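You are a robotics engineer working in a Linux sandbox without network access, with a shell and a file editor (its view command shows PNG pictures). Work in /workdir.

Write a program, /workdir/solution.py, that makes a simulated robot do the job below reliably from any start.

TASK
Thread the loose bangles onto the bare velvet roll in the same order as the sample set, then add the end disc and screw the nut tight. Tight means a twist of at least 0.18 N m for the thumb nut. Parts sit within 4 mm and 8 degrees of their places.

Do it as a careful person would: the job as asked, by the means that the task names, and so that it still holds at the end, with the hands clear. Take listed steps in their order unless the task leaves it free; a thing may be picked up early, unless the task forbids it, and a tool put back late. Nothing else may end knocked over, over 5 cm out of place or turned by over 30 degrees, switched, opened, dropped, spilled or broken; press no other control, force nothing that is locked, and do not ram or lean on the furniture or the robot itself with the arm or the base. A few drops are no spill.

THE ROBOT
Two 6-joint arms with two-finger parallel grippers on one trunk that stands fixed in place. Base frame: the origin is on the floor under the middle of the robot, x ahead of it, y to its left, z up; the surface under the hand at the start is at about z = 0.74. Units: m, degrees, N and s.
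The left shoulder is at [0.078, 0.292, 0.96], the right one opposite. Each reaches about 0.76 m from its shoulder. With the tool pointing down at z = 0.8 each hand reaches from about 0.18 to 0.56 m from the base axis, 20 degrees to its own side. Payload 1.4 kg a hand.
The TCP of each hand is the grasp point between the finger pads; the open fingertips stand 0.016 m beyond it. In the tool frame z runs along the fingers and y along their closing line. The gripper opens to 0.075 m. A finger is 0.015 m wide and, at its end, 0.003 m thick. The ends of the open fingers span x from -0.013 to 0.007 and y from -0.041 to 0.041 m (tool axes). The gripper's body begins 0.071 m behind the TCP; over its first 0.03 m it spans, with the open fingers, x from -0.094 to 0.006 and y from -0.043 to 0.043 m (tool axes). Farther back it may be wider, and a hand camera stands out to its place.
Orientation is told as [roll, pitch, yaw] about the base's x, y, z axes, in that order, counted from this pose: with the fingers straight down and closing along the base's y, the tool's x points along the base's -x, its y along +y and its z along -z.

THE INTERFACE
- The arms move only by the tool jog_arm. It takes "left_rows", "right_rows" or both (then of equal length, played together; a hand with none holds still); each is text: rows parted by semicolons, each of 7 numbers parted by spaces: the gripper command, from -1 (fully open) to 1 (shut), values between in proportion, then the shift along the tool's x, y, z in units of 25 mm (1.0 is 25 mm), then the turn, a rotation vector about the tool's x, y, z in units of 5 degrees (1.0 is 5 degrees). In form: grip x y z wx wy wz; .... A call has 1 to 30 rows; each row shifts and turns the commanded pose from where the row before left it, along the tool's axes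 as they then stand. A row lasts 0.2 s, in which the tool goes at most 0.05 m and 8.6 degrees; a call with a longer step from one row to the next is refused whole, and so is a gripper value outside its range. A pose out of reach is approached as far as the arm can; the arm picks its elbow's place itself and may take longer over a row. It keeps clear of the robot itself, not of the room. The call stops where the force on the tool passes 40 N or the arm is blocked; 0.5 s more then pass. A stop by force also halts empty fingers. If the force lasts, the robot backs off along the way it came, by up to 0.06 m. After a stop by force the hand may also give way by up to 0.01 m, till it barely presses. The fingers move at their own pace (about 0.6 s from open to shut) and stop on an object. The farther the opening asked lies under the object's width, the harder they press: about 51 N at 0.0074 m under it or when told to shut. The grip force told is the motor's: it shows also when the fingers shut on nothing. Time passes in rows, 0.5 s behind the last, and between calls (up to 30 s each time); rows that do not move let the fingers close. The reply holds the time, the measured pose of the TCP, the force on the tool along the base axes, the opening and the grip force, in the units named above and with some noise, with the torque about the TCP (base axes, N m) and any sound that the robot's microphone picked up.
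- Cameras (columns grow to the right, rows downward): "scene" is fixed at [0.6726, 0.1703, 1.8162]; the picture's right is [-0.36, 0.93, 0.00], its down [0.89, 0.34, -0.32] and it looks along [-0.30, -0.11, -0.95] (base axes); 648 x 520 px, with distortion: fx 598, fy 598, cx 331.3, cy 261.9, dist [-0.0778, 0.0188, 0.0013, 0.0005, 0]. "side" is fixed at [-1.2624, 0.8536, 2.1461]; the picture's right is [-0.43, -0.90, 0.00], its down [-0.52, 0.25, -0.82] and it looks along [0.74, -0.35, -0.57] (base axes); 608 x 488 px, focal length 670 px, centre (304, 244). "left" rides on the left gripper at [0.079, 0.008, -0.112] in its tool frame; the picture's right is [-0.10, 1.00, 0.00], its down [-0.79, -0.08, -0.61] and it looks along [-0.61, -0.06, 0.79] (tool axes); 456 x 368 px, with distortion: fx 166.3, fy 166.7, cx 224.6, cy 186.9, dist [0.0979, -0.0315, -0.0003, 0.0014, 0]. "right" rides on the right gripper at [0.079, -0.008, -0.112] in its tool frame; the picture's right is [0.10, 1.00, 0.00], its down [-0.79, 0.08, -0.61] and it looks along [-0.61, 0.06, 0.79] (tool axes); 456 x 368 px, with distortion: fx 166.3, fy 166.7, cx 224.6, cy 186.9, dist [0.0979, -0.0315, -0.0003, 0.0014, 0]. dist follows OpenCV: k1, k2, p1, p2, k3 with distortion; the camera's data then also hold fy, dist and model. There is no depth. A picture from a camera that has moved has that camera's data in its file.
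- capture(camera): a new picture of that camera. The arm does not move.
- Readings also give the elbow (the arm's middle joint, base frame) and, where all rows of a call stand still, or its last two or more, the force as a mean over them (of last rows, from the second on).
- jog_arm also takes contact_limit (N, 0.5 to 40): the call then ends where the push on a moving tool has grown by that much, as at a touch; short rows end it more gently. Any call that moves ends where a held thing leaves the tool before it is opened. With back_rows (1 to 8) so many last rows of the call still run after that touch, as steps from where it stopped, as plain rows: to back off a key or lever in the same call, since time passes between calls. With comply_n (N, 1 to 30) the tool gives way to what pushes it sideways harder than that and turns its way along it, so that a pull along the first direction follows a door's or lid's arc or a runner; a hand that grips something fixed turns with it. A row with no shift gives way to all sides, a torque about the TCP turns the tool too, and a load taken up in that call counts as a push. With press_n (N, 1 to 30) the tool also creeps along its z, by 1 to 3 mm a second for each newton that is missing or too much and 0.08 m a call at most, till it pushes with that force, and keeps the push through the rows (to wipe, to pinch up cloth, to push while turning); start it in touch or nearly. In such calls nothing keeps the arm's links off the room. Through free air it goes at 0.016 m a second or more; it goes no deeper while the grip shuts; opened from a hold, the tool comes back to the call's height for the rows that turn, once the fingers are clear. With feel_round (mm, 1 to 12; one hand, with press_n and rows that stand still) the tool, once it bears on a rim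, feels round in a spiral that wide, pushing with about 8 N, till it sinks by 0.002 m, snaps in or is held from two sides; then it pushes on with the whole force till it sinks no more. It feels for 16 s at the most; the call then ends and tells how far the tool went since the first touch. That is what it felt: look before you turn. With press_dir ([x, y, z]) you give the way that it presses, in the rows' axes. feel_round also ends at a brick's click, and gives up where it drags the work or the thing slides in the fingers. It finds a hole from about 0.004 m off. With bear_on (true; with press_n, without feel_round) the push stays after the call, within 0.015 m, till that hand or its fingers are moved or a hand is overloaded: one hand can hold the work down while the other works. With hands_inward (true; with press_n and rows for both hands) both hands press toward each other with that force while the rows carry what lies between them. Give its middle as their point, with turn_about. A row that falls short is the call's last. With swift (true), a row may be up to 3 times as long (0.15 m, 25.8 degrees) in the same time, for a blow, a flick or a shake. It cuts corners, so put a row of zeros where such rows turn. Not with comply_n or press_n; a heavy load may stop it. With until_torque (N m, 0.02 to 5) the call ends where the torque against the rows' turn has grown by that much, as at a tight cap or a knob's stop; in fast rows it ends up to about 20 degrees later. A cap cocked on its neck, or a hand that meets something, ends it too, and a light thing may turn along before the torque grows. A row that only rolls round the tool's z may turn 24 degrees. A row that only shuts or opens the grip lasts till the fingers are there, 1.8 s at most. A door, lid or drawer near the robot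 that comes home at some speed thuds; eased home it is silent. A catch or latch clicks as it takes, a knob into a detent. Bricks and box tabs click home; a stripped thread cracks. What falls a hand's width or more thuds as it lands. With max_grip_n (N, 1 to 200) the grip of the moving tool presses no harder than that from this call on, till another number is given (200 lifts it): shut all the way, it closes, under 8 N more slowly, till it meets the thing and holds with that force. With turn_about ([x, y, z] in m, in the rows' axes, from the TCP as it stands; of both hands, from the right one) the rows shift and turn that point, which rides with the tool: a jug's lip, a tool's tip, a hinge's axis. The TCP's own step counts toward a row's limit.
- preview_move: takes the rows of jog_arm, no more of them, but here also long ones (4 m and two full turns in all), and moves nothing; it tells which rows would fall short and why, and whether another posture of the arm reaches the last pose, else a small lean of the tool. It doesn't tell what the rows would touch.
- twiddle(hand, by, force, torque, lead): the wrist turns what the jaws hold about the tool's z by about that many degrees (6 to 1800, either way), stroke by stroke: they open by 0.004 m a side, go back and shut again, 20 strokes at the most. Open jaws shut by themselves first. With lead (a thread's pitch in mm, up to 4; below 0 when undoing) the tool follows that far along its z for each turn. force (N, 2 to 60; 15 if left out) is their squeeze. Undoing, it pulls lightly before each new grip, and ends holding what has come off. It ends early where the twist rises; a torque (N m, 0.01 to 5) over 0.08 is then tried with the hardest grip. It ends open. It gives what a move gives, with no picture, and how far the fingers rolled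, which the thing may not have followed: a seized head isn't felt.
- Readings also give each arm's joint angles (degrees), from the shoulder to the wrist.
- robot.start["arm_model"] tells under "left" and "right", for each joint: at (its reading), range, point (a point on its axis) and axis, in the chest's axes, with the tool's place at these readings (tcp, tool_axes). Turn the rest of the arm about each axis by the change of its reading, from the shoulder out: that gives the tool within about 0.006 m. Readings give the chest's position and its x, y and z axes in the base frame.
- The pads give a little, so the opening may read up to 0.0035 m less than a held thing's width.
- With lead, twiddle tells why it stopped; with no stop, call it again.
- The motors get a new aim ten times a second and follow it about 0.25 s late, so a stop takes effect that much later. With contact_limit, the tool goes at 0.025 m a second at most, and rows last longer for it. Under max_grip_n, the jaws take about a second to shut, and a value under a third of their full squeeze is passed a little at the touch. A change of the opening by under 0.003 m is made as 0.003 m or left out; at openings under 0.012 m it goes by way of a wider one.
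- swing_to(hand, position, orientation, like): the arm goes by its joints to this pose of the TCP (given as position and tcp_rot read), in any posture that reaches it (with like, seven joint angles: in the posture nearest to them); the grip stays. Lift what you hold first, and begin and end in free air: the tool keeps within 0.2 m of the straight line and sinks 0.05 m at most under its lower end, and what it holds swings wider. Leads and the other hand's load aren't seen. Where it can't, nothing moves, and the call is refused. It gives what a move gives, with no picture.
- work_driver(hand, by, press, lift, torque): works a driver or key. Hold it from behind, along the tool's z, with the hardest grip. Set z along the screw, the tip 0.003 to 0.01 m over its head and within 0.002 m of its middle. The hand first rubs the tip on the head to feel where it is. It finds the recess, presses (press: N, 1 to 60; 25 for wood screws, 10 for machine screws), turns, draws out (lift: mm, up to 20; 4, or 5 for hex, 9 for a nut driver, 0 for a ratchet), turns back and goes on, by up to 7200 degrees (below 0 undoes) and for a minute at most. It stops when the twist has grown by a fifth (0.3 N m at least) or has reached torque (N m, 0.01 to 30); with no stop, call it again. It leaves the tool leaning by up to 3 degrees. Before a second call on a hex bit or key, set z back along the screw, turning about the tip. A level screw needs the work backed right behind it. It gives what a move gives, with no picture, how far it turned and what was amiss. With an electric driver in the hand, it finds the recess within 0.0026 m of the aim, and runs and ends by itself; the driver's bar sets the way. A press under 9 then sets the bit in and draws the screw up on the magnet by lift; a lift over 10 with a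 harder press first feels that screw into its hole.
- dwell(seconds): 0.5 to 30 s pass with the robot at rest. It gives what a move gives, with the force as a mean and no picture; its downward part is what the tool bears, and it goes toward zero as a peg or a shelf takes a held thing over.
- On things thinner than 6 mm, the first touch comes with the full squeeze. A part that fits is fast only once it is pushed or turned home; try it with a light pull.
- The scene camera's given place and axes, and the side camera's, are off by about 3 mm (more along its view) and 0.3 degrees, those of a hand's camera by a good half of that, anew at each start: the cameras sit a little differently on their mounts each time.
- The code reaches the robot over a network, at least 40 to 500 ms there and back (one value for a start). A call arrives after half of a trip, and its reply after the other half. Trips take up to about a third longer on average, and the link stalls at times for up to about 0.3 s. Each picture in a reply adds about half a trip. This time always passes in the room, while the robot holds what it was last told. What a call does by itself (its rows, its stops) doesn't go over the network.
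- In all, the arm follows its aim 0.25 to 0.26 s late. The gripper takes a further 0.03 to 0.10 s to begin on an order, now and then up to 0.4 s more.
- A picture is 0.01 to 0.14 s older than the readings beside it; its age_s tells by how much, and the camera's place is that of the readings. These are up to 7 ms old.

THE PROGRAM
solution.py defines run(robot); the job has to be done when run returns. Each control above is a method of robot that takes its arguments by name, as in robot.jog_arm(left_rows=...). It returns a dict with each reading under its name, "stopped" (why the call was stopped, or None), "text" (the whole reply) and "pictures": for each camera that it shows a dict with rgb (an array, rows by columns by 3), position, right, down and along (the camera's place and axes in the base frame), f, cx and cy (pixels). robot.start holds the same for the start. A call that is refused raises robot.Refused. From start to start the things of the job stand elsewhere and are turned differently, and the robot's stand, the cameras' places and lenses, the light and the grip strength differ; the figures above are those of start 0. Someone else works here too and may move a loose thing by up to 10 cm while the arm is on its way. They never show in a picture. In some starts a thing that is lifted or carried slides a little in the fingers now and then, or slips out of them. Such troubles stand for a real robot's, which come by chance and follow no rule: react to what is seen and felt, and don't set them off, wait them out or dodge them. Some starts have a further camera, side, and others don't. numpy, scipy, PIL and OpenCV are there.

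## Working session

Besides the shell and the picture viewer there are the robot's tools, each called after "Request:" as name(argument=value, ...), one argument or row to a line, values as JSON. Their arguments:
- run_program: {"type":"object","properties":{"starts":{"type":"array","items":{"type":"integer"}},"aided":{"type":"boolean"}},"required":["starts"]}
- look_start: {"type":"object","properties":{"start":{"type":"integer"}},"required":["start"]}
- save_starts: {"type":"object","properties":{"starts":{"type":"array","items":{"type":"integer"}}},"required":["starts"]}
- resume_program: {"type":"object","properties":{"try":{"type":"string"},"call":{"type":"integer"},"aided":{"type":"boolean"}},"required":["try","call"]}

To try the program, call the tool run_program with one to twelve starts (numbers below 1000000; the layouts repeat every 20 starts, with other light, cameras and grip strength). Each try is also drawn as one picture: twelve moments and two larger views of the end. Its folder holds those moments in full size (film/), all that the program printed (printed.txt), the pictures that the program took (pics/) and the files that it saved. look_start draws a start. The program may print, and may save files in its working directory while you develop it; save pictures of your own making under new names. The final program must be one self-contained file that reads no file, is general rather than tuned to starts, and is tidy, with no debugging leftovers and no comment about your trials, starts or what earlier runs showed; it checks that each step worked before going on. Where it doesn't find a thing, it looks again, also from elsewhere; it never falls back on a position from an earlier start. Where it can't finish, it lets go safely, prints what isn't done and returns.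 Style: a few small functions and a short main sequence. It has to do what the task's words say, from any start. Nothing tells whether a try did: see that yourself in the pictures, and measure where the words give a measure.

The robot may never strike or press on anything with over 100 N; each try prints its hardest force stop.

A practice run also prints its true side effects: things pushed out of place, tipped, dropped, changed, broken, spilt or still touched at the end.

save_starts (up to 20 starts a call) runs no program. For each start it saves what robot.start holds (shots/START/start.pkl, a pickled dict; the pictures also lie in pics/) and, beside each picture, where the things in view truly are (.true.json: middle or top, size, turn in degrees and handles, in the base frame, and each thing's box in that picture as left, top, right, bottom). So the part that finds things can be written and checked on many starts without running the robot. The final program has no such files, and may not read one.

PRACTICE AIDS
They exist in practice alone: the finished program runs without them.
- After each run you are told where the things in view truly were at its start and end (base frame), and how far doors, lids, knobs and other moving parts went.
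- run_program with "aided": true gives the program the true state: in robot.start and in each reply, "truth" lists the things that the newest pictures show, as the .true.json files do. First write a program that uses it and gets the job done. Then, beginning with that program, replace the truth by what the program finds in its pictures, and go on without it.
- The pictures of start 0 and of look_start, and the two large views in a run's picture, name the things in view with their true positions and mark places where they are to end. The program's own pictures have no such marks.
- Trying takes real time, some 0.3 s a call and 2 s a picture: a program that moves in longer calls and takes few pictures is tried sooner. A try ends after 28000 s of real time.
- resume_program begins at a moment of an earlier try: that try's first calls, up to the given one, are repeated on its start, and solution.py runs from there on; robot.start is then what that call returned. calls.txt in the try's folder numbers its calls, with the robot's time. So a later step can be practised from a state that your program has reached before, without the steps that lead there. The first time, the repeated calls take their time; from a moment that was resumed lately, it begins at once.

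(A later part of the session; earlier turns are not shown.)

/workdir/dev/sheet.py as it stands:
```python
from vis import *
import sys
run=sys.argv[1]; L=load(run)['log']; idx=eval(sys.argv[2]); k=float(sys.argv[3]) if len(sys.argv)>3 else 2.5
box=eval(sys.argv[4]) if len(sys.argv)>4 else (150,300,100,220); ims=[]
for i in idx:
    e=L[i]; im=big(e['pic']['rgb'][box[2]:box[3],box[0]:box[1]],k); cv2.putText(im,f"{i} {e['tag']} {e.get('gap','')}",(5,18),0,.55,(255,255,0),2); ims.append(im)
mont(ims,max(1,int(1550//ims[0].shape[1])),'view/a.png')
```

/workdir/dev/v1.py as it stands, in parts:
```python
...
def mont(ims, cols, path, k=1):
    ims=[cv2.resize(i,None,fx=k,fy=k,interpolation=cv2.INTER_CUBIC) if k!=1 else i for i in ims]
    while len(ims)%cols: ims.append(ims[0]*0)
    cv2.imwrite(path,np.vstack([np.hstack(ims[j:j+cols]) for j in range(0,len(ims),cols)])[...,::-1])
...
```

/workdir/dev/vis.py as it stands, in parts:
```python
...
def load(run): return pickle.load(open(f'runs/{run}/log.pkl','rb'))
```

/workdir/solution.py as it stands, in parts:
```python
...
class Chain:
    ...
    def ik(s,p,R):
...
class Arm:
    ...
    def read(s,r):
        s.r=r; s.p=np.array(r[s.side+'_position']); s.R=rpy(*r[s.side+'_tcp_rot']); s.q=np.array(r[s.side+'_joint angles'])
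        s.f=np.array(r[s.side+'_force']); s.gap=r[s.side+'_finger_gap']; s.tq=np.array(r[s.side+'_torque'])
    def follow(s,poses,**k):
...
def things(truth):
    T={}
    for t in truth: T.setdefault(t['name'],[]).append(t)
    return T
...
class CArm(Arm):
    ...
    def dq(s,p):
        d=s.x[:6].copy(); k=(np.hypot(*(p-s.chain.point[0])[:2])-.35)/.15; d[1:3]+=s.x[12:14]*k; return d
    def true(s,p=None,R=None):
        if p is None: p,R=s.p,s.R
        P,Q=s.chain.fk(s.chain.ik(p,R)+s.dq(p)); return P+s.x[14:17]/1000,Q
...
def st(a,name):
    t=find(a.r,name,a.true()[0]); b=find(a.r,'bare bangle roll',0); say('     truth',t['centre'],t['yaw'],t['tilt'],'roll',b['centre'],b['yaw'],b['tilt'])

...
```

```bash
cd /workdir
cat dev/vis.py dev/v1.py dev/det.py dev/fit.py; cat dev/cal2.py; python3 - <<'EOF'
import pickle
for r in ['004_start0','004_start9','008_start0','006_start0']:
    L=pickle.load(open(f'runs/{r}/log.pkl','rb'))['log']; print(r,[(i,e['tag'],e['side'][0]) for i,e in enumerate(L)])
print({k:(v if k!='rgb' else v.shape) for k,v in L[3]['pic'].items()})
EOF
```

```text
import numpy as np, cv2, pickle
from kin import *
from v1 import mont
np.set_printoptions(precision=4,suppress=True,linewidth=220)
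class View:
    def __init__(s,pic):
        s.rgb=pic['rgb']; s.p=np.array(pic['position'],float)
        s.R=Rot.from_matrix(np.column_stack([pic['right'],pic['down'],pic['along']])).as_matrix()
        s.f=np.array([pic['f'],pic.get('fy',pic['f'])]); s.c=np.array([pic['cx'],pic['cy']]); s.k=np.array(pic.get('dist',np.zeros(5)),float)
    def distort(s,xy):
        x,y=xy[...,0],xy[...,1]; k1,k2,p1,p2,k3=s.k; r2=x*x+y*y; r=np.minimum(r2,3.2); g=1+r*(k1+r*(k2+r*k3))
        return np.stack([x*g+2*p1*x*y+p2*(r2+2*x*x),y*g+p1*(r2+2*y*y)+2*p2*x*y],-1)
    def pixel(s,P):
        c=(P-s.p)@s.R
        return s.distort(c[...,:2]/np.maximum(c[...,2:],1e-3))*s.f+s.c
    def ray(s,px):
        d=(np.asarray(px,float)-s.c)/s.f; xy=d.copy()
        for _ in range(8): xy=xy+d-s.distort(xy)
        return np.concatenate([xy,np.ones_like(xy[...,:1])],-1)@s.R.T
    def sample(s,P,img=None):
        px=s.pixel(P).astype(np.float32)
        return cv2.remap(s.rgb if img is None else img,px[...,0],px[...,1],cv2.INTER_LINEAR)
def grid(x0,x1,y0,y1,z,step):
    X,Y=np.meshgrid(np.arange(x0,x1,step),np.arange(y0,y1,step),indexing='ij'); return np.stack([X,Y,0*X+z],-1)
def circle(c,r,n=UP,k=48):
    a=unit(np.cross(n,[1,0.1,0])); b=np.cross(n,a); t=np.linspace(0,2*np.pi,k,endpoint=False)[:,None]
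    return np.array(c)+r*(np.cos(t)*a+np.sin(t)*b)
def poly(im,px,k,col=(255,0,255),closed=True,off=(0,0)):
    cv2.polylines(im,[np.int32(np.clip((px-off+.5)*k-.5,-5000,5000)*16)],closed,col,1,cv2.LINE_AA,4)
def big(im,k): return cv2.resize(im,None,fx=k,fy=k,interpolation=cv2.INTER_CUBIC)
def load(run): return pickle.load(open(f'runs/{run}/log.pkl','rb'))
import pickle, sys, numpy as np, cv2
def mont(ims, cols, path, k=1):
    ims=[cv2.resize(i,None,fx=k,fy=k,interpolation=cv2.INTER_CUBIC) if k!=1 else i for i in ims]
    while len(ims)%cols: ims.append(ims[0]*0)
    cv2.imwrite(path,np.vstack([np.hstack(ims[j:j+cols]) for j in range(0,len(ims),cols)])[...,::-1])
if __name__=='__main__':
    d=pickle.load(open('runs/003_start7/log.pkl','rb'))['log']
    for i,e in enumerate(d):
        if e['tag'] in('lo','roll'): print(i,e['tag'],e['p'])
    mont([d[i]['pic']['rgb'] for i in (17,22,25,27)],2,'view/a.png',1.6)
from vis import *
from scipy import ndimage
def logc(rgb): return np.log(rgb.astype(np.float32)+12)
def shift(im,d):
    return cv2.warpAffine(im,np.array([[1,0,-d[1]],[0,1,-d[0]]],float),im.shape[1::-1],borderMode=cv2.BORDER_REPLICATE)
DIRS=np.array([[np.cos(t),np.sin(t)] for t in np.arange(20)*np.pi/10])
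def agree(v,q=5):
    m=v.mean(0); m/=np.linalg.norm(m,axis=-1,keepdims=True)+1e-6
    return np.partition(np.einsum('k...c,...c->k...',v,m),q,axis=0)[q]
def ringness(O,step):
    v=[]
    for u in DIRS:
        on=shift(O,u*.0285/step); a=on-shift(O,u*.017/step); b=on-shift(O,u*.040/step)
        v.append(np.where(a*b>0,np.where(abs(a)<abs(b),a,b),0))
    return agree(np.array(v))
def peaks(S,G,thr,sep):
    m=(S==ndimage.maximum_filter(S,sep))&(S>thr); idx=np.argwhere(m); out=[]
    for i,j in idx:
        w=np.maximum(S[max(i-2,0):i+3,max(j-2,0):j+3]-.6*S[i,j],0); g=G[max(i-2,0):i+3,max(j-2,0):j+3]
        out.append((S[i,j],(w[...,None]*g).sum((0,1))/w.sum()))
    return sorted(out,key=lambda x:-x[0])
def find_rings(v,step=.002,thr=.03,box=(.14,.72,-.6,.6)):
    G=grid(*box,.755,step); O=v.sample(G,logc(v.rgb)); px=v.pixel(G); h,w=v.rgb.shape[:2]
    ok=(px>=0).all(-1)&(px<[w-1,h-1]).all(-1)&((G-v.p)@v.R[:,2]>.02)
    S=ringness(O,step)*ndimage.minimum_filter(ok,int(.06/step))
    return peaks(S,G,thr,int(.04/step))
if __name__=='__main__':
    import json,time
    for i in range(0,40):
        s=pickle.load(open(f'shots/{i}/start.pkl','rb')); T=[t for t in json.load(open(f'shots/{i}/pics/000_scene.true.json'))['things'] if t['name'].endswith('bangle')]
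        t0=time.time(); F=find_rings(View(s['pictures']['scene'])); o=[]
        for sc,p in F[:14]:
            d=[np.hypot(*(p-t['centre'])[:2]) for t in T]; k=np.argmin(d)
            o.append(f"{T[k]['name'][:2]}{sc*100:.0f}" if d[k]<.018 else f'[{sc*100:.0f}]')
        print(i,' '.join(o))
    print(time.time()-t0)
from det import *
def frame(n):
    a=unit(np.cross([0.,1,0.01],n)); return np.column_stack([a,np.cross(n,a),n])
def around(k):
    t=(np.arange(k)+.5)*2*np.pi/k; return np.column_stack([np.cos(t),np.sin(t),0*t])
def ring_outline(ro,ri,h,sharp=.5):
    def outline(eye):
        u=around(48); z=UP*h/2*np.sign(eye[2]); T=np.cross(UP,u); near=(u@eye>ro)[:,None]; near_in=(u@eye>ri)[:,None]
        low=u*ri-z; through=low+(eye-low)*h/(abs(eye[2])+h/2)
        seen=np.hypot(through[:,0],through[:,1])<ri-.001
        P=[u*ro+z,u*ro-z,u*ri+z,low]; W=[np.where(near[:,0],sharp,1),near[:,0]*1.,np.where(near_in[:,0],1,sharp),seen*1.]
        P,T,W=np.vstack(P),np.vstack([T]*4),np.concatenate(W); return P[W>0],T[W>0],W[W>0]
    return outline
def edge_profiles(img,px,N,reach,step=.5):
    s=np.arange(-reach-1,reach+1.01,step); along=np.column_stack([-N[:,1],N[:,0]])
    acc=0
    for a in(-1.5,0,1.5):
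        g=((px+a*along)[:,None]+s[None,:,None]*N[:,None]).astype(np.float32)
        acc=acc+cv2.remap(img,g[...,0],g[...,1],cv2.INTER_CUBIC,borderMode=cv2.BORDER_REPLICATE)/3
    k=int(round(.5/step)); e=np.linalg.norm(acc[:,2*k:]-acc[:,:-2*k],axis=-1)
    return s[k:-k],np.sqrt(e+.01)
def contour(v,outline,c,n):
    F=frame(n); P,T,W=outline(F.T@(v.p-c)); P=c+P@F.T; px=v.pixel(P); t=unit(v.pixel(P+T@F.T*1e-4)-px); N=np.column_stack([t[:,1],-t[:,0]])
    h,w=v.rgb.shape[:2]; ok=(px>2).all(1)&(px<[w-3,h-3]).all(1)
    return P[ok],px[ok],N[ok],W[ok],W[ok].sum()/W.sum()
def refine(v,outline,c,n,sd=(.02,.02,.02,.02,.02),widths=(2,1.5,1,1,.8,.8,.7,.7,.7,.7)):
    img=logc(v.rgb); c=np.array(c,float); n=np.array(n,float); x=np.zeros(5); c0,F=c.copy(),frame(n); sd=np.array(sd)
    for sg in widths:
        P,px,N,W,_=contour(v,outline,c,n)
        if len(P)<10: return c,n,0
        moves=[F[:,0]+0*P,F[:,1]+0*P,F[:,2]+0*P,np.cross(F[:,0],P-c),np.cross(F[:,1],P-c)]
        J=np.column_stack([((v.pixel(P+m*1e-4)-px)*N).sum(1)*1e4 for m in moves])
        s,E=edge_profiles(img,px,N,3*sg//.5*.5+.5); w=E**6*np.exp(-s*s/2/sg/sg); off=(w*s).sum(1)/w.sum(1)
        W=W*np.minimum(np.interp(0,[0],[1])*E[:,np.abs(s)<=sg].max(1),.5)**2*4/(1+(off/sg)**2)
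        x+=np.linalg.solve(J.T*W@J+np.diag(1/sd**2),J.T*W@off-x/sd**2)
        c=c0+F@x[:3]; n=Rot.from_rotvec(F[:,:2]@x[3:]).apply(F[:,2])
    P,px,N,W,part=contour(v,outline,c,n); s,E=edge_profiles(img,px,N,1)
    return c,n,(E[:,np.abs(s)<.6].max(1)@W)/W.sum()
def search(v,outline,c,n,reach=20,scales=(.92,1,1.08)):
    img=cv2.GaussianBlur(logc(v.rgb),(0,0),.7); gx,gy=(cv2.copyMakeBorder(cv2.Sobel(img,-1,*d,ksize=1)/2,*[reach+2]*4,cv2.BORDER_CONSTANT) for d in((1,0),(0,1)))
    best=(-1,c)
    for k in scales:
        ck=v.p+(c-v.p)*k; P,px,N,W,part=contour(v,outline,ck,n)
        if part<.5: continue
        S=0
        for (x,y),(a,b),w in zip(np.round(px).astype(int)+2,N,W):
            win=np.s_[y:y+2*reach+1,x:x+2*reach+1]; S=S+w*np.sqrt(np.minimum(np.linalg.norm(a*gx[win]+b*gy[win],axis=-1),.25))
        S/=W.sum(); j,i=np.unravel_index(S.argmax(),S.shape)
        if S[j,i]>best[0]:
            d=v.ray(v.pixel(ck)+[i-reach,j-reach]); best=(S[j,i],v.p+d*((ck-v.p)@v.R[:,2]))
    return best
from fit import *
import sys
from scipy.optimize import least_squares
def observe(v,truth):
    obs=[]
    for t in truth:
        if not(t['name'].endswith('bangle') or t['name']=='end disc') or t['tilt']: continue
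        c=np.array([*t['centre'][:2],np.mean(t['foot_top_z'])])
        if (c-v.p)@v.R[:,2]<.03: continue
        px=v.pixel(c)
        if px[1]>150 and 80<px[0]<390: continue
        h=t['size'][2]; ol=ring_outline(.0293,.005,h,1) if 'disc' in t['name'] else ring_outline(.0304,.026,h-.001)
        if contour(v,ol,c,UP)[4]<.9 or unit(v.p-c)[2]<.35: continue
        sc,c1=search(v,ol,c,UP,7,(1,)); c2,n,q=refine(v,ol,c1,UP)
        if q>.33: obs.append((t['name'],c,v.R.T@(c2-v.p),q))
    return obs
def campose(ch,e,x,mode):
    q=ch.ik(e['p'],e['R']); dq=x[:6].copy()
    reach=np.hypot(*(e['p']-ch.point[0])[:2])
    if 'sag' in mode: dq[1]+=x[12]*(reach-.35)/.15; dq[2]+=x[13]*(reach-.35)/.15
    if 'lash' in mode: dq+=x[17:23]*np.tanh((ch.ik(e['cp'],e['cR'])-q)/.2)
    if 'gain' in mode: dq+=x[23:29]*(q-[20,10,90,60,90,0])/50
    p,R=ch.fk(q+dq); 
    if 'base' in mode: p=p+x[14:17]/1000
    v=View({**e['pic'],'rgb':None}); cp=e['R'].T@(v.p-e['p']); cR=e['R'].T@v.R
    return p+R@(cp+x[6:9]/1000),R@cR@Rot.from_rotvec(np.radians(x[9:12])).as_matrix(),p,R
SD=np.array([3]*6+[2]*3+[.2]*3+[1]*2+[10]*3+[1]*6+[1]*6)
def solve(ch,E,mode,x0=None):
    def res(x,prior=True):
        r=[]
        for e in E:
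            p,R,_,_=campose(ch,e,x,mode)
            for _,c,m,q in e['obs']:
                d=R.T@(c-p); s=np.hypot(.002,.0005/np.linalg.norm(d)); r+=[*((unit(d)-unit(m))/s),(np.linalg.norm(d)/np.linalg.norm(m)-1)/.02]
        return np.array(r+(list(x/SD) if prior else []))
    o=least_squares(res,np.zeros(len(SD)) if x0 is None else x0,loss='soft_l1',max_nfev=25); r=res(o.x,False).reshape(-1,4)
    return o.x,r
if __name__=='__main__':
  for run in sys.argv[1:]:
    D=load(run); C=pickle.load(open(f'runs/{run}/cal.pkl','rb')); st=D['start']; keep={}
    for h in('left','right'):
        ch=Chain(st['arm_model'][h],np.array(st['chest position']))
        x,r=solve(ch,[e for e in C if e['side']==h],'base'); E=[]
        for e in D['log']:
            if e['side']!=h: continue
            v=View(e['pic']); v.p,v.R,_,_=campose(ch,e,x,'base'); e['obs']=observe(v,st['truth'])
            if e['obs']: E.append(e)
        for mode in('base sag',):
            x,r=solve(ch,E,mode); a=np.linalg.norm(r[:,:3],axis=1)
            print(run,h,mode,len(r),'bearing med %.2f p90 %.2f  range %.2f+-%.2f'%(np.median(a),np.percentile(a,90),np.median(r[:,3]),np.std(r[:,3])))
            print('     dq',x[:6].round(1),'cam',x[6:9].round(1),'sag',x[12:14].round(1),'base',x[14:17].round(1),'lash/gain',(x[17:23]+x[23:]).round(1))
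        keep[h]=(E,x)
    pickle.dump(keep,open(f'runs/{run}/cal2.pkl','wb'))
004_start0 [(0, 'scene', 's'), (1, 'hi', 'l'), (2, 'hi', 'l'), (3, 'hi', 'l'), (4, 'hi', 'l'), (5, 'hi', 'l'), (6, 'hi', 'l'), (7, 'hi', 'l'), (8, 'hi', 'l'), (9, 'hi', 'l'), (10, 'hi', 'l'), (11, 'hi', 'l'), (12, 'hi', 'l'), (13, 'lo', 'l'), (14, 'lo', 'l'), (15, 'lo', 'l'), (16, 'lo', 'l'), (17, 'lo', 'l'), (18, 'lo', 'l'), (19, 'lo', 'l'), (20, 'lo', 'l'), (21, 'lo', 'l'), (22, 'lo', 'l'), (23, 'roll', 'l'), (24, 'roll', 'l'), (25, 'roll', 'l'), (26, 'hi', 'r'), (27, 'hi', 'r'), (28, 'hi', 'r'), (29, 'hi', 'r'), (30, 'hi', 'r'), (31, 'hi', 'r'), (32, 'hi', 'r'), (33, 'hi', 'r'), (34, 'hi', 'r'), (35, 'hi', 'r'), (36, 'hi', 'r'), (37, 'hi', 'r'), (38, 'lo', 'r'), (39, 'lo', 'r'), (40, 'lo', 'r'), (41, 'lo', 'r'), (42, 'lo', 'r'), (43, 'lo', 'r'), (44, 'lo', 'r'), (45, 'lo', 'r'), (46, 'lo', 'r'), (47, 'lo', 'r'), (48, 'roll', 'r'), (49, 'roll', 'r'), (50, 'roll', 'r')]
004_start9 [(0, 'scene', 's'), (1, 'hi', 'l'), (2, 'hi', 'l'), (3, 'hi', 'l'), (4, 'hi', 'l'), (5, 'hi', 'l'), (6, 'hi', 'l'), (7, 'hi', 'l'), (8, 'hi', 'l'), (9, 'hi', 'l'), (10, 'hi', 'l'), (11, 'hi', 'l'), (12, 'hi', 'l'), (13, 'lo', 'l'), (14, 'lo', 'l'), (15, 'lo', 'l'), (16, 'lo', 'l'), (17, 'lo', 'l'), (18, 'lo', 'l'), (19, 'lo', 'l'), (20, 'lo', 'l'), (21, 'lo', 'l'), (22, 'lo', 'l'), (23, 'roll', 'l'), (24, 'roll', 'l'), (25, 'roll', 'l'), (26, 'hi', 'r'), (27, 'hi', 'r'), (28, 'hi', 'r'), (29, 'hi', 'r'), (30, 'hi', 'r'), (31, 'hi', 'r'), (32, 'hi', 'r'), (33, 'hi', 'r'), (34, 'hi', 'r'), (35, 'hi', 'r'), (36, 'hi', 'r'), (37, 'hi', 'r'), (38, 'lo', 'r'), (39, 'lo', 'r'), (40, 'lo', 'r'), (41, 'lo', 'r'), (42, 'lo', 'r'), (43, 'lo', 'r'), (44, 'lo', 'r'), (45, 'lo', 'r'), (46, 'lo', 'r'), (47, 'lo', 'r'), (48, 'roll',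 'r'), (49, 'roll', 'r'), (50, 'roll', 'r')]
008_start0 [(0, 'shut', 'l'), (1, 'up', 'l'), (2, 'over', 'l'), (3, 'down', 'l'), (4, 'down', 'l'), (5, 'down', 'l'), (6, 'down', 'l'), (7, 'down', 'l'), (8, 'open', 'l'), (9, 'gone', 'l'), (10, 'shut', 'l'), (11, 'up', 'l'), (12, 'over', 'l'), (13, 'down', 'l'), (14, 'down', 'l'), (15, 'down', 'l'), (16, 'down', 'l'), (17, 'open', 'l'), (18, 'gone', 'l'), (19, 'shut', 'l'), (20, 'up', 'l'), (21, 'over', 'l'), (22, 'down', 'l'), (23, 'down', 'l'), (24, 'down', 'l'), (25, 'down', 'l'), (26, 'down', 'l'), (27, 'down', 'l'), (28, 'open', 'l'), (29, 'gone', 'l'), (30, 'shut', 'l'), (31, 'up', 'l'), (32, 'over', 'l'), (33, 'down', 'l'), (34, 'down', 'l'), (35, 'down', 'l')]
006_start0 [(0, 'pre', 'l'), (1, 'at', 'l'), (2, 'shut', 'l'), (3, 'up', 'l'), (4, 'over', 'l'), (5, 'down', 'l'), (6, 'down', 'l'), (7, 'down', 'l'), (8, 'down', 'l'), (9, 'open', 'l'), (10, 'gone', 'l'), (11, 'pre', 'l'), (12, 'at', 'l'), (13, 'shut', 'l'), (14, 'up', 'l'), (15, 'over', 'l'), (16, 'down', 'l'), (17, 'down', 'l'), (18, 'down', 'l'), (19, 'down', 'l'), (20, 'open', 'l'), (21, 'gone', 'l'), (22, 'pre', 'l'), (23, 'at', 'l'), (24, 'shut', 'l'), (25, 'up', 'l')]
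{'position': array([0.1567, 0.2831, 0.9088]), 'right': array([0.396 , 0.9178, 0.0276]), 'down': array([ 0.6704, -0.3096,  0.6743]), 'along': array([ 0.6275, -0.2486, -0.7379]), 'f': 166.3, 'cx': 224.6, 'cy': 186.9, 'fy': 166.7, 'dist': array([ 0.0979, -0.0315, -0.0003,  0.0014,  0.    ]), 'model': 'radial', 'age_s': 0.04, 'rgb': (368, 456, 3)}
```

```bash
cd /workdir; python3 - <<'EOF'
import sys; sys.path.insert(0,'dev')
from vis import *
L=load('004_start0')['log']; M=load('004_start9')['log']
mont([L[i]['pic']['rgb'] for i in (28,33,48)]+[M[i]['pic']['rgb'] for i in (28,33,49)],3,'view/a.png',1.2)
EOF
python3 dev/sheet.py 008_start0 "[2,4,7,12,14,16,21,25,32]" 3 "(140,310,70,210)"; cp view/a.png view/b.png;  python3 - <<'EOF'
import sys; sys.path.insert(0,'/workdir/dev')
from vis import *
L=load('004_start0')['log']; M=load('004_start9')['log']
mont([L[i]['pic']['rgb'] for i in (28,33,48)]+[M[i]['pic']['rgb'] for i in (28,33,49)],3,'view/a.png',1.2)
EOF
```

```text
(no output)
```

View /workdir/view/a.png

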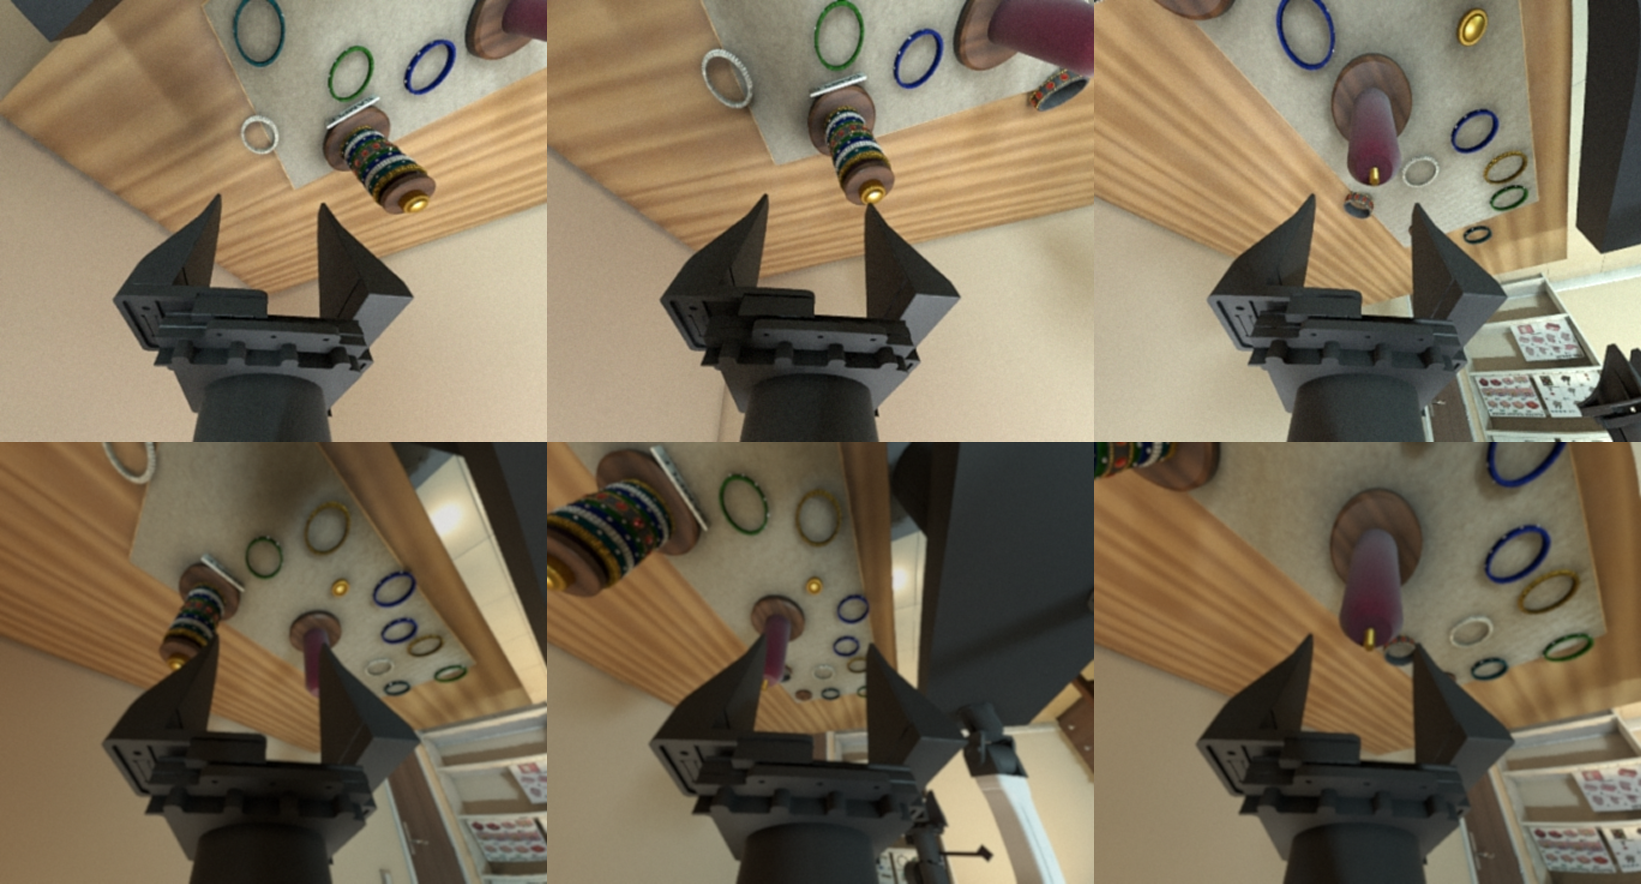

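View /workdir/view/b.png

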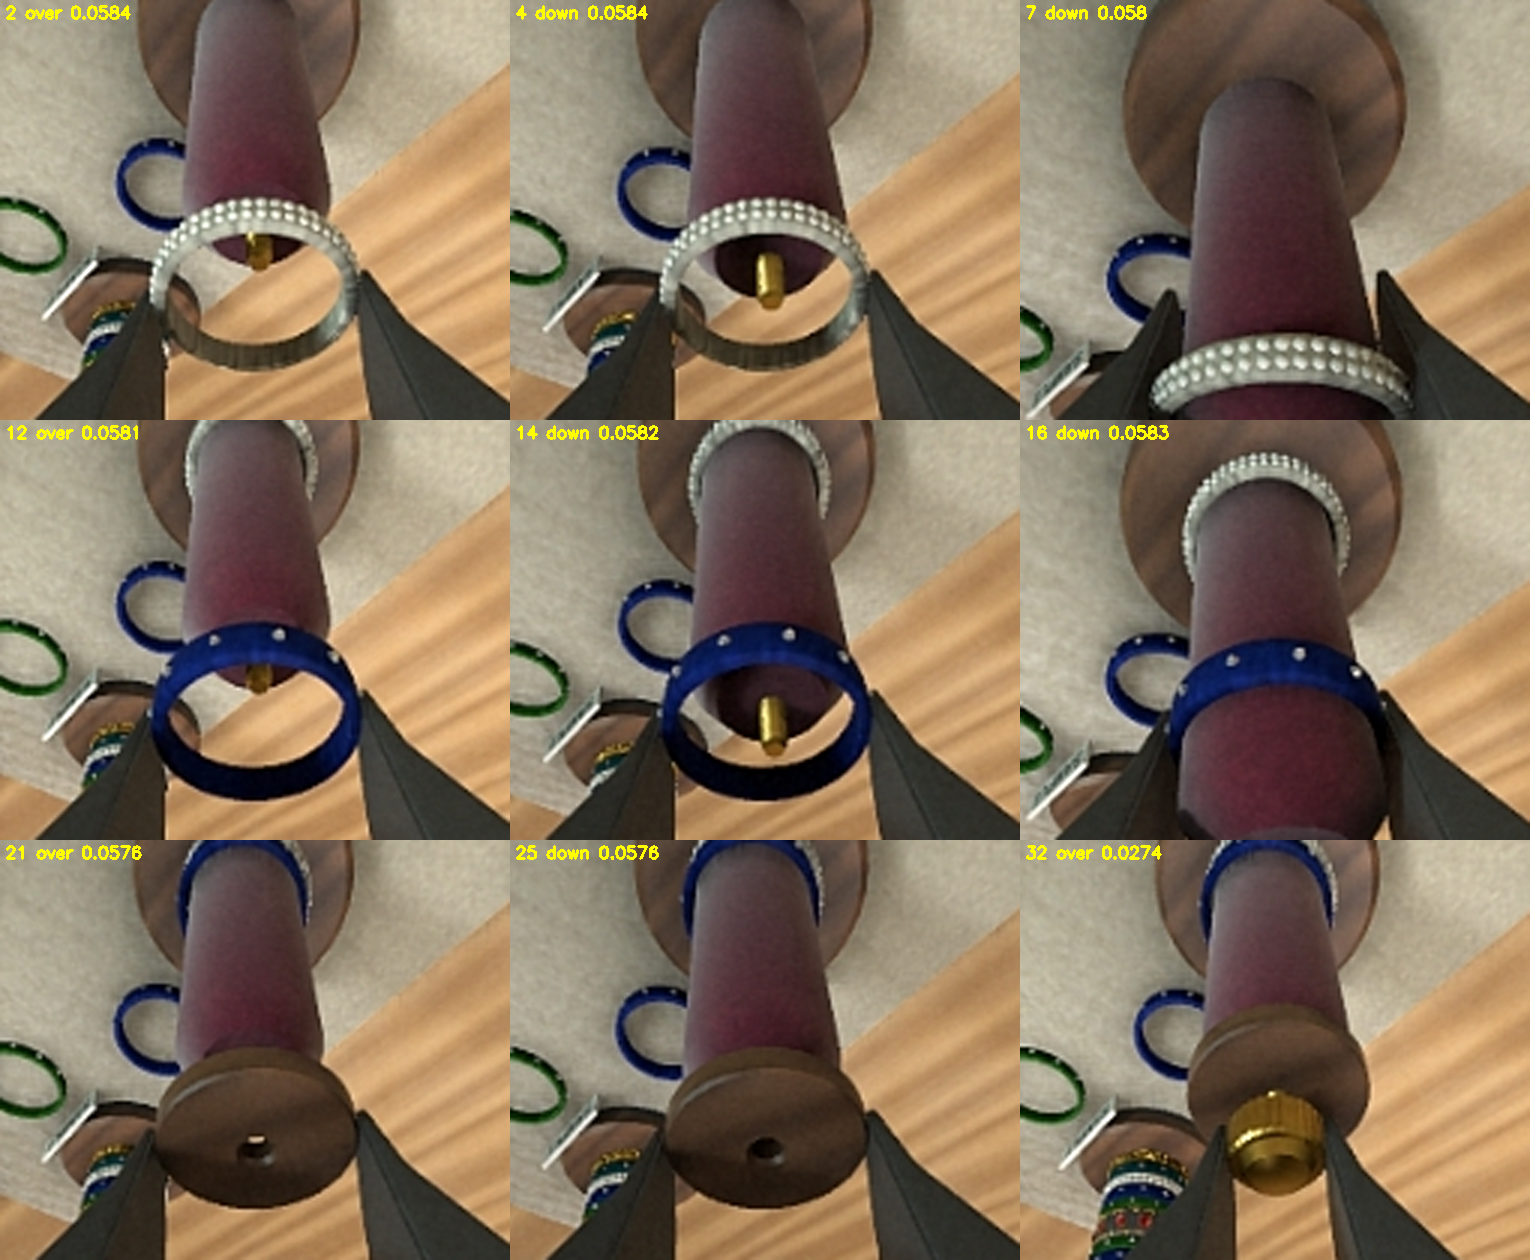

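```bash
cd /workdir
mkdir -p src; cat > src/10_geometry.py <<'EOF'
import cv2
import numpy as np
from scipy import ndimage
from scipy.spatial.transform import Rotation

X, Y, UP = np.eye(3)


# ---------------------------------------------------------------- geometry

def unit(v):
    return v / (np.linalg.norm(v, axis=-1, keepdims=True) + 1e-12)


def turn(axis, degrees=1.0):
    """Rotation matrices about an axis; any number of angles or axes at once."""
    vector = np.asarray(axis) * np.radians(degrees)[..., None]
    return Rotation.from_rotvec(vector.reshape(-1, 3)).as_matrix().reshape(*vector.shape, 3)


def apply(R, v):
    return (R @ np.asarray(v)[..., None])[..., 0]


def tool_axes(yaw, lean, roll=0.0):
    """Tool orientation: fingers down, leaning forward by `lean`, facing `yaw`."""
    return turn(UP, yaw) @ turn(-Y, lean) @ turn(X, roll) @ np.diag([-1.0, 1.0, -1.0])


def heading(v):
    return np.degrees(np.arctan2(v[..., 1], v[..., 0]))


class Chain:
    """Closed-form kinematics of one arm, with its lengths and limits taken from the arm model."""

    def __init__(self, model, chest):
        real = np.any(model["axis"], axis=1)
        point, axis = np.array(model["point"])[real] + chest, unit(np.array(model["axis"])[real])
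        tcp, R = np.array(model["tcp"]) + chest, Rotation.from_matrix(np.transpose(model["tool_axes"])).as_matrix()
        wrist = point[5] + axis[5] * ((point[4] - point[5]) @ axis[5])
        self.wrist = R.T @ (wrist - tcp)
        self.shoulder = np.array([*point[0, :2], point[1, 2]])
        self.out, self.upper, self.fore, self.neck = np.linalg.norm(
            [point[1] - self.shoulder, point[2] - point[1], point[3] - point[2], wrist - point[3]], axis=1)
        sense = np.sign([axis[0, 2], 1, 1, 1, axis[4] @ np.cross(axis[1], UP), axis[5] @ R[:, 2]])
        room = (np.array(model["range"])[real].T - np.array(model["at"])[real]) * sense
        self.low, self.high = np.sort(room, axis=0) + self.angles(tcp, R)

    def pose(self, q):
        swing, lift, bend, nod, side, roll = np.moveaxis(q, -1, 0)
        lean = -lift - bend - nod
        reach = (self.out * X + self.upper * apply(turn(Y, lift), X) + self.fore * apply(turn(Y, lift + bend), X)
                 - self.neck * apply(turn(-Y, lean), UP))
        R = tool_axes(swing, lean, side) @ turn(UP, roll)
        return self.shoulder + apply(turn(UP, swing), reach) - apply(R, self.wrist), R

    def angles(self, p, R):
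        """Joint angles for a pose of the tool; NaN where it is out of reach."""
        wrist = p + apply(R, self.wrist) - self.shoulder
        swing = heading(wrist)
        R = turn(UP, -swing) @ R
        side, lean = np.arcsin(R[..., 1, 2]), np.arctan2(R[..., 0, 2], -R[..., 2, 2])
        across = np.cos(lean)[..., None] * R[..., 0, :] + np.sin(lean)[..., None] * R[..., 2, :]
        r = np.hypot(wrist[..., 0], wrist[..., 1]) - self.out - self.neck * np.sin(lean)
        z = wrist[..., 2] + self.neck * np.cos(lean)
        with np.errstate(invalid="ignore"):
            bend = np.arccos((r * r + z * z - self.upper ** 2 - self.fore ** 2) / (2 * self.upper * self.fore))
        lift = -np.arctan2(z, r) - np.arctan2(self.fore * np.sin(bend), self.upper + self.fore * np.cos(bend))
        roll = np.arctan2(across[..., 1], -across[..., 0])
        return np.degrees(np.stack([np.radians(swing), lift, bend, -lift - bend - lean, side, roll], -1))

    def margin(self, q):
        """Degrees left to the nearest joint limit."""
        return np.nan_to_num(np.minimum(q - self.low, self.high - q).min(-1), nan=-99.0)
EOF
cat > dev/rec.py <<'EOF'


# ======== DEV ONLY: recording wrapper ========
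import pickle as _pickle, builtins as _b, traceback as _tb, time as _time
np.set_printoptions(precision=4,suppress=True,linewidth=220)
_OUT=open('out.txt','w'); _LOG=[]; _N=[0,0.]
def print(*a,**k): _b.print('[%d|%d|%.0f]'%(_N[0],len(_LOG),_N[1]),*a,file=_OUT,flush=True)
class _Rec:
    def __init__(s,robot): s._r=robot; s.start=robot.start; s.Refused=robot.Refused; s.last=dict(robot.start); s.truth=robot.start.get('truth')
    def __getattr__(s,name):
        f=getattr(s._r,name)
        def call(**k):
            r=f(**k); _N[0]+=1
            if r.get('truth') is not None: s.truth=r['truth']
            if name=='capture':
                _LOG.append(dict(call=_N[0],side=k['camera'],pic=r['pictures'][k['camera']],truth=r.get('truth'),read={a:b for a,b in s.last.items() if a.startswith(('left','right'))},note={}))
            else: s.last=r; _N[1]=r.get('time_s',0)
            if r.get('stopped'): print('STOPPED',r['stopped'])
            for l in r.get('text','').split('\n'):
                if l.startswith('heard'): print(l)
            return r
        return call
_run=run
def run(robot):
    rec=_Rec(robot); t0=_time.process_time()
    try: _run(rec)
    except Exception: print(_tb.format_exc()); raise
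    finally:
        print('cpu',_time.process_time()-t0); _pickle.dump(dict(log=_LOG,start=robot.start,extra=globals().get('_EXTRA')),open('log.pkl','wb'))
EOF
cat > dev/tk.py <<'EOF'
import pickle,sys
exec(open('src/10_geometry.py').read())
np.set_printoptions(precision=4,suppress=True,linewidth=220)
D=pickle.load(open('runs/004_start9/log.pkl','rb')); st=D['start']
for h in('left','right'):
    ch=Chain(st['arm_model'][h],np.array(st['chest position'])); print(ch.low,ch.high,ch.wrist,ch.shoulder,ch.out,ch.upper,ch.fore,ch.neck)
    E=[e for e in D['log'] if e['side']==h]; P=np.array([e['p'] for e in E]); R=np.array([e['R'] for e in E]); q=ch.angles(P,R); p2,R2=ch.pose(q)
    print(abs(p2-P).max(),abs(R2-R).max()); Q=np.array([e['q'] for e in E])[:,[0,1,3,4,5,6]]; print(np.minimum((q-Q).std(0),(q+Q).std(0)),q[0],Q[0])
EOF
python3 dev/tk.py
python3 - <<'EOF'
import pickle,json,numpy as np
for i in range(20):
    s=pickle.load(open(f'/workdir/shots/{i}/start.pkl','rb')); T={}
    import glob
    for f in glob.glob(f'/workdir/shots/{i}/pics/*.true.json'):
        for t in json.load(open(f))['things']: T[(t['name'],tuple(t['centre']))]=t
    L=[t for t in T.values() if 'board' not in t['name']]; C=np.array([t['centre'][:2] for t in L]); D=np.linalg.norm(C[:,None]-C,axis=2)+np.eye(len(C))*9
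    big=np.array(['roll' in t['name'] or 'sample' in t['name'] for t in L])
    print(i,len(L),'minpair %.3f'%D[~big][:,~big].min(),'tobig %.3f'%D[big][:,~big].min(),'roll',[t['centre'][:2] for t in L if 'roll' in t['name']],'xmin %.3f'%C[:,0].min(),'tilts',[(t['name'][:4],t['tilt']) for t in L if t['tilt']>1],s['left_position'],s['right_position'])
EOF
```

```text
[-172.9972 -177.988   -11.7968 -164.2264  -87.9979 -117.998 ] [148.0028  28.012  161.2032  11.7736  88.0021 118.002 ] [-0.044  -0.     -0.1663] [0.0601 0.3001 0.96  ] 0.020044949488586886 0.2639917612350811 0.25215626107634126 0.07404927589228534
2.220446049250313e-16 5.551115123125783e-16
[0.0363 0.0559 0.0708 0.0681 0.0442 0.0385] [  9.0466 -98.9536  94.8174 -18.5239  -7.4879  16.4285] [ -9.1  -9.  108.6  57.6  82.4 -16.5]
[-147.998  -177.9852  -11.7836 -164.2338  -87.9984 -117.994 ] [173.002   28.0148 161.2164  11.7662  88.0016 118.006 ] [-0.044   0.     -0.1664] [ 0.0601 -0.2999  0.96  ] 0.020012496096189485 0.26396579323844205 0.2522116174961018 0.07396769963230122
4.440892098500626e-16 6.661338147750939e-16
[0.038  0.0474 0.0773 0.059  0.0463 0.0399] [ -1.9193 -77.5943  73.7989 -12.0698  23.9978 -72.4049] [ -1.9  12.4  87.6  64.2  66.  -72.4]
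0 15 minpair 0.080 tobig 0.100 roll [[0.375, 0.025]] xmin 0.238 tilts [('pear', 15), ('broa', 20)] [0.2758, 0.1837, 1.0195] [0.2592, -0.0838, 1.0196]
1 15 minpair 0.074 tobig 0.128 roll [[0.397, 0.064]] xmin 0.206 tilts [('pear', 13), ('broa', 21)] [0.2983, 0.2573, 1.0202] [0.3968, -0.3037, 0.8851]
2 15 minpair 0.083 tobig 0.113 roll [[0.389, 0.029]] xmin 0.209 tilts [('pear', 9), ('end ', 12)] [0.2946, 0.1624, 1.0217] [0.2631, -0.0727, 1.0203]
3 15 minpair 0.085 tobig 0.099 roll [[0.528, -0.065]] xmin 0.349 tilts [('teal', 18)] [0.2514, 0.1101, 1.0197] [0.2506, -0.1053, 1.0198]
4 15 minpair 0.075 tobig 0.109 roll [[0.375, 0.075]] xmin 0.203 tilts [('pear', 13)] [0.2604, 0.296, 1.0187] [0.3987, -0.3032, 0.8837]
5 15 minpair 0.087 tobig 0.124 roll [[0.369, -0.036]] xmin 0.207 tilts [('broa', 17)] [0.2931, 0.1632, 1.0203] [0.2657, -0.0586, 1.0205]
6 15 minpair 0.070 tobig 0.099 roll [[0.381, -0.059]] xmin 0.205 tilts [('pear', 11), ('broa', 16)] [0.2988, 0.1503, 1.0208] [0.2611, -0.076, 1.0205]
7 15 minpair 0.089 tobig 0.111 roll [[0.495, -0.164]] xmin 0.308 tilts [] [0.294, 0.4145, 1.0174] [0.3035, -0.2512, 1.0203]
8 15 minpair 0.075 tobig 0.116 roll [[0.386, 0.129]] xmin 0.218 tilts [('broa', 16)] [0.3184, 0.2326, 1.021] [0.3983, -0.3039, 0.8838]
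9 15 minpair 0.083 tobig 0.107 roll [[0.425, -0.022]] xmin 0.274 tilts [('pear', 11)] [0.2829, 0.1777, 1.019] [0.2549, -0.1018, 1.019]
10 15 minpair 0.090 tobig 0.106 roll [[0.525, -0.075]] xmin 0.352 tilts [('teal', 19)] [0.2665, 0.0573, 1.0207] [0.2905, -0.1719, 1.022]
11 15 minpair 0.083 tobig 0.100 roll [[0.384, -0.068]] xmin 0.212 tilts [] [0.2498, 0.1064, 1.0207] [0.2654, -0.0611, 1.0207]
12 15 minpair 0.089 tobig 0.099 roll [[0.468, 0.082]] xmin 0.303 tilts [('pear', 19), ('gree', 13)] [0.2888, 0.1701, 1.0207] [0.2917, -0.4181, 1.0172]
13 15 minpair 0.070 tobig 0.100 roll [[0.423, -0.085]] xmin 0.248 tilts [('teal', 15)] [0.2588, 0.0843, 1.0195] [0.2881, -0.1684, 1.0193]
14 15 minpair 0.090 tobig 0.110 roll [[0.423, -0.057]] xmin 0.244 tilts [('blue', 20)] [0.2623, 0.0822, 1.0214] [0.2507, -0.1116, 1.0203]
15 15 minpair 0.069 tobig 0.100 roll [[0.362, -0.08]] xmin 0.209 tilts [('teal', 13)] [0.2658, 0.0594, 1.0219] [0.3002, -0.1433, 1.0206]
16 15 minpair 0.095 tobig 0.100 roll [[0.49, -0.037]] xmin 0.323 tilts [('pear', 20), ('broa', 15), ('teal', 7), ('end ', 22)] [0.2751, 0.1903, 1.0202] [0.2582, -0.0922, 1.0202]
17 15 minpair 0.085 tobig 0.110 roll [[0.38, -0.081]] xmin 0.199 tilts [('pear', 12), ('blue', 20), ('gree', 10)] [0.2501, 0.1118, 1.0192] [0.2503, -0.1077, 1.0197]
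18 15 minpair 0.077 tobig 0.099 roll [[0.433, 0.083]] xmin 0.277 tilts [('pear', 11), ('broa', 19), ('gree', 11), ('teal', 19)] [0.3178, 0.239, 1.0202] [0.2682, -0.0541, 1.0196]
19 15 minpair 0.102 tobig 0.125 roll [[0.396, 0.103]] xmin 0.205 tilts [('broa', 15), ('teal', 13)] [0.3125, 0.2391, 1.0202] [0.3985, -0.3008, 0.8844]
```

```bash
cd /workdir; cat > dev/x_collect.py <<'EOF'

FRICTION=np.array([.35,1.0,1.2,.75,.7,.5])
class Arm:
    def __init__(self,robot,side):
        self.robot,self.side,self.out=robot,side,{'left':1,'right':-1}[side]
        self.chain=Chain(robot.start['arm_model'][side],np.array(robot.start['chest position']))
        self.read(robot.start); self.aim=self.q.copy(); self.gap=.075; self.sag=np.zeros(6); self.friction=FRICTION.copy(); self.way=np.zeros(6)
    def read(self,reply):
        roll,pitch,yaw=reply[self.side+'_tcp_rot']
        self.q=self.chain.angles(np.array(reply[self.side+'_position']),tool_axes(yaw,-pitch,roll)); self.reply=reply
    def send(self,aims,**options):
        aims=np.vstack([self.aim,aims]); p,R=self.chain.pose(aims)
        steps=np.maximum(np.linalg.norm(np.diff(p,axis=0),axis=1)/.04,np.degrees(Rotation.from_matrix(R[1:]@R[:-1].transpose(0,2,1)).magnitude())/7).astype(int)+1
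        aims=np.vstack([aims[0]]+[np.linspace(a,b,n+1)[1:] for a,b,n in zip(aims,aims[1:],steps)]); p,R=self.chain.pose(aims)
        back=R[:-1].transpose(0,2,1)
        rows=np.column_stack([np.full(len(back),1-2*self.gap/.075),apply(back,np.diff(p,axis=0))/.025,Rotation.from_matrix(back@R[1:]).as_rotvec(degrees=True)/5])
        for i in range(0,len(rows),30):
            self.read(self.robot.jog_arm(**{self.side+'_rows':';'.join(' '.join('%.5f'%v for v in r) for r in rows[i:i+30])},**options))
            if self.reply['stopped']: self.aim=self.q.copy(); return False
        self.aim=aims[-1]; return True
    def go(self,goal,tag=''):
        q0=self.q.copy(); d=goal-q0; way=np.where(abs(d)>.04,np.sign(d),self.way); lead=self.sag+self.friction*way
        ok=self.send(np.clip([q0+lead,goal+lead],self.chain.low+.3,self.chain.high-.3))
        _EXTRA.append((self.side,tag,q0,goal,self.aim.copy(),self.q.copy(),self.reply['time_s']))
        miss=self.aim-lead-self.q; turned=(way!=self.way)&(abs(d)<3)
        self.friction+=turned*miss*way/2; self.sag+=np.where(turned,miss/2,miss); self.way=way
        return ok
    def upright(self,p,yaw,lean=0,roll=0):
        q=self.chain.angles(np.array(p,float),tool_axes(yaw,np.arange(lean,70.),roll)); return q[np.argmax(self.chain.margin(q)>4)]
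    def park(self): self.go(self.upright([.2,self.out*.52,1.01],self.out*30),'park')
    def look(self,tag): self.robot.capture(camera=self.side); _LOG[-1]['note']=dict(tag=tag,q=self.q,way=self.way)
_EXTRA=[]
TOUR=[(.27,.40,10,0,0),(.42,.42,-30,6,0),(.40,.25,35,8,10),(.27,.22,-10,0,0),(.42,.10,-75,4,-8),(.27,.04,-15,0,0)]
def run(robot):
    arms=[Arm(robot,s) for s in('left','right')]; rng=np.random.default_rng(0)
    for a in arms:
        p,R=a.chain.pose(a.q)
        if p[2]<.99:
            a.go(a.chain.angles(p+[-.025,0,.03],R)); a.go(a.upright([p[0]-.04,p[1],1.01],0))
        a.park()
    robot.capture(camera='scene'); T=robot.truth
    for a in arms:
        for x,y,yaw,lean,roll in TOUR:
            a.go(a.upright([x,a.out*y,1.0],a.out*yaw,lean,a.out*roll),'tour'); a.look('tour')
        for t in T:
            c=np.array(t['centre']); az=heading(c-a.chain.shoulder)
            if 'roll' in t['name']:
                a.go(a.upright([c[0],c[1],.99],az,14),'roll'); a.look('roll')
                p,R=a.chain.pose(a.q)
                for k in range(14):
                    p2=p+rng.uniform(-1,1,3)*[.004,.001][k>5]; a.go(a.chain.angles(p2,R),'small')
                    if k%2: a.go(a.chain.angles(p2,R),'again')
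        for t in T:
            c=np.array(t['centre']); az=heading(c-a.chain.shoulder)
            if 'sample' in t['name'] and a.side=='right':
                for dy,back in((-35,.05),(35,.05)):
                    p=c-back*apply(turn(UP,az+dy),X); a.go(a.upright([p[0],p[1],.99],az+dy,14),'sample'); a.look('sample')
        a.park()
EOF
cat > dev/build.sh <<'EOF'
#!/bin/bash
# usage: build.sh file...   (dev build with recorder)
cd /workdir; cat "$@" dev/rec.py > solution.py; python3 -m py_compile solution.py
EOF
bash dev/build.sh src/10_geometry.py dev/x_collect.py
```

```text
(no output)
```

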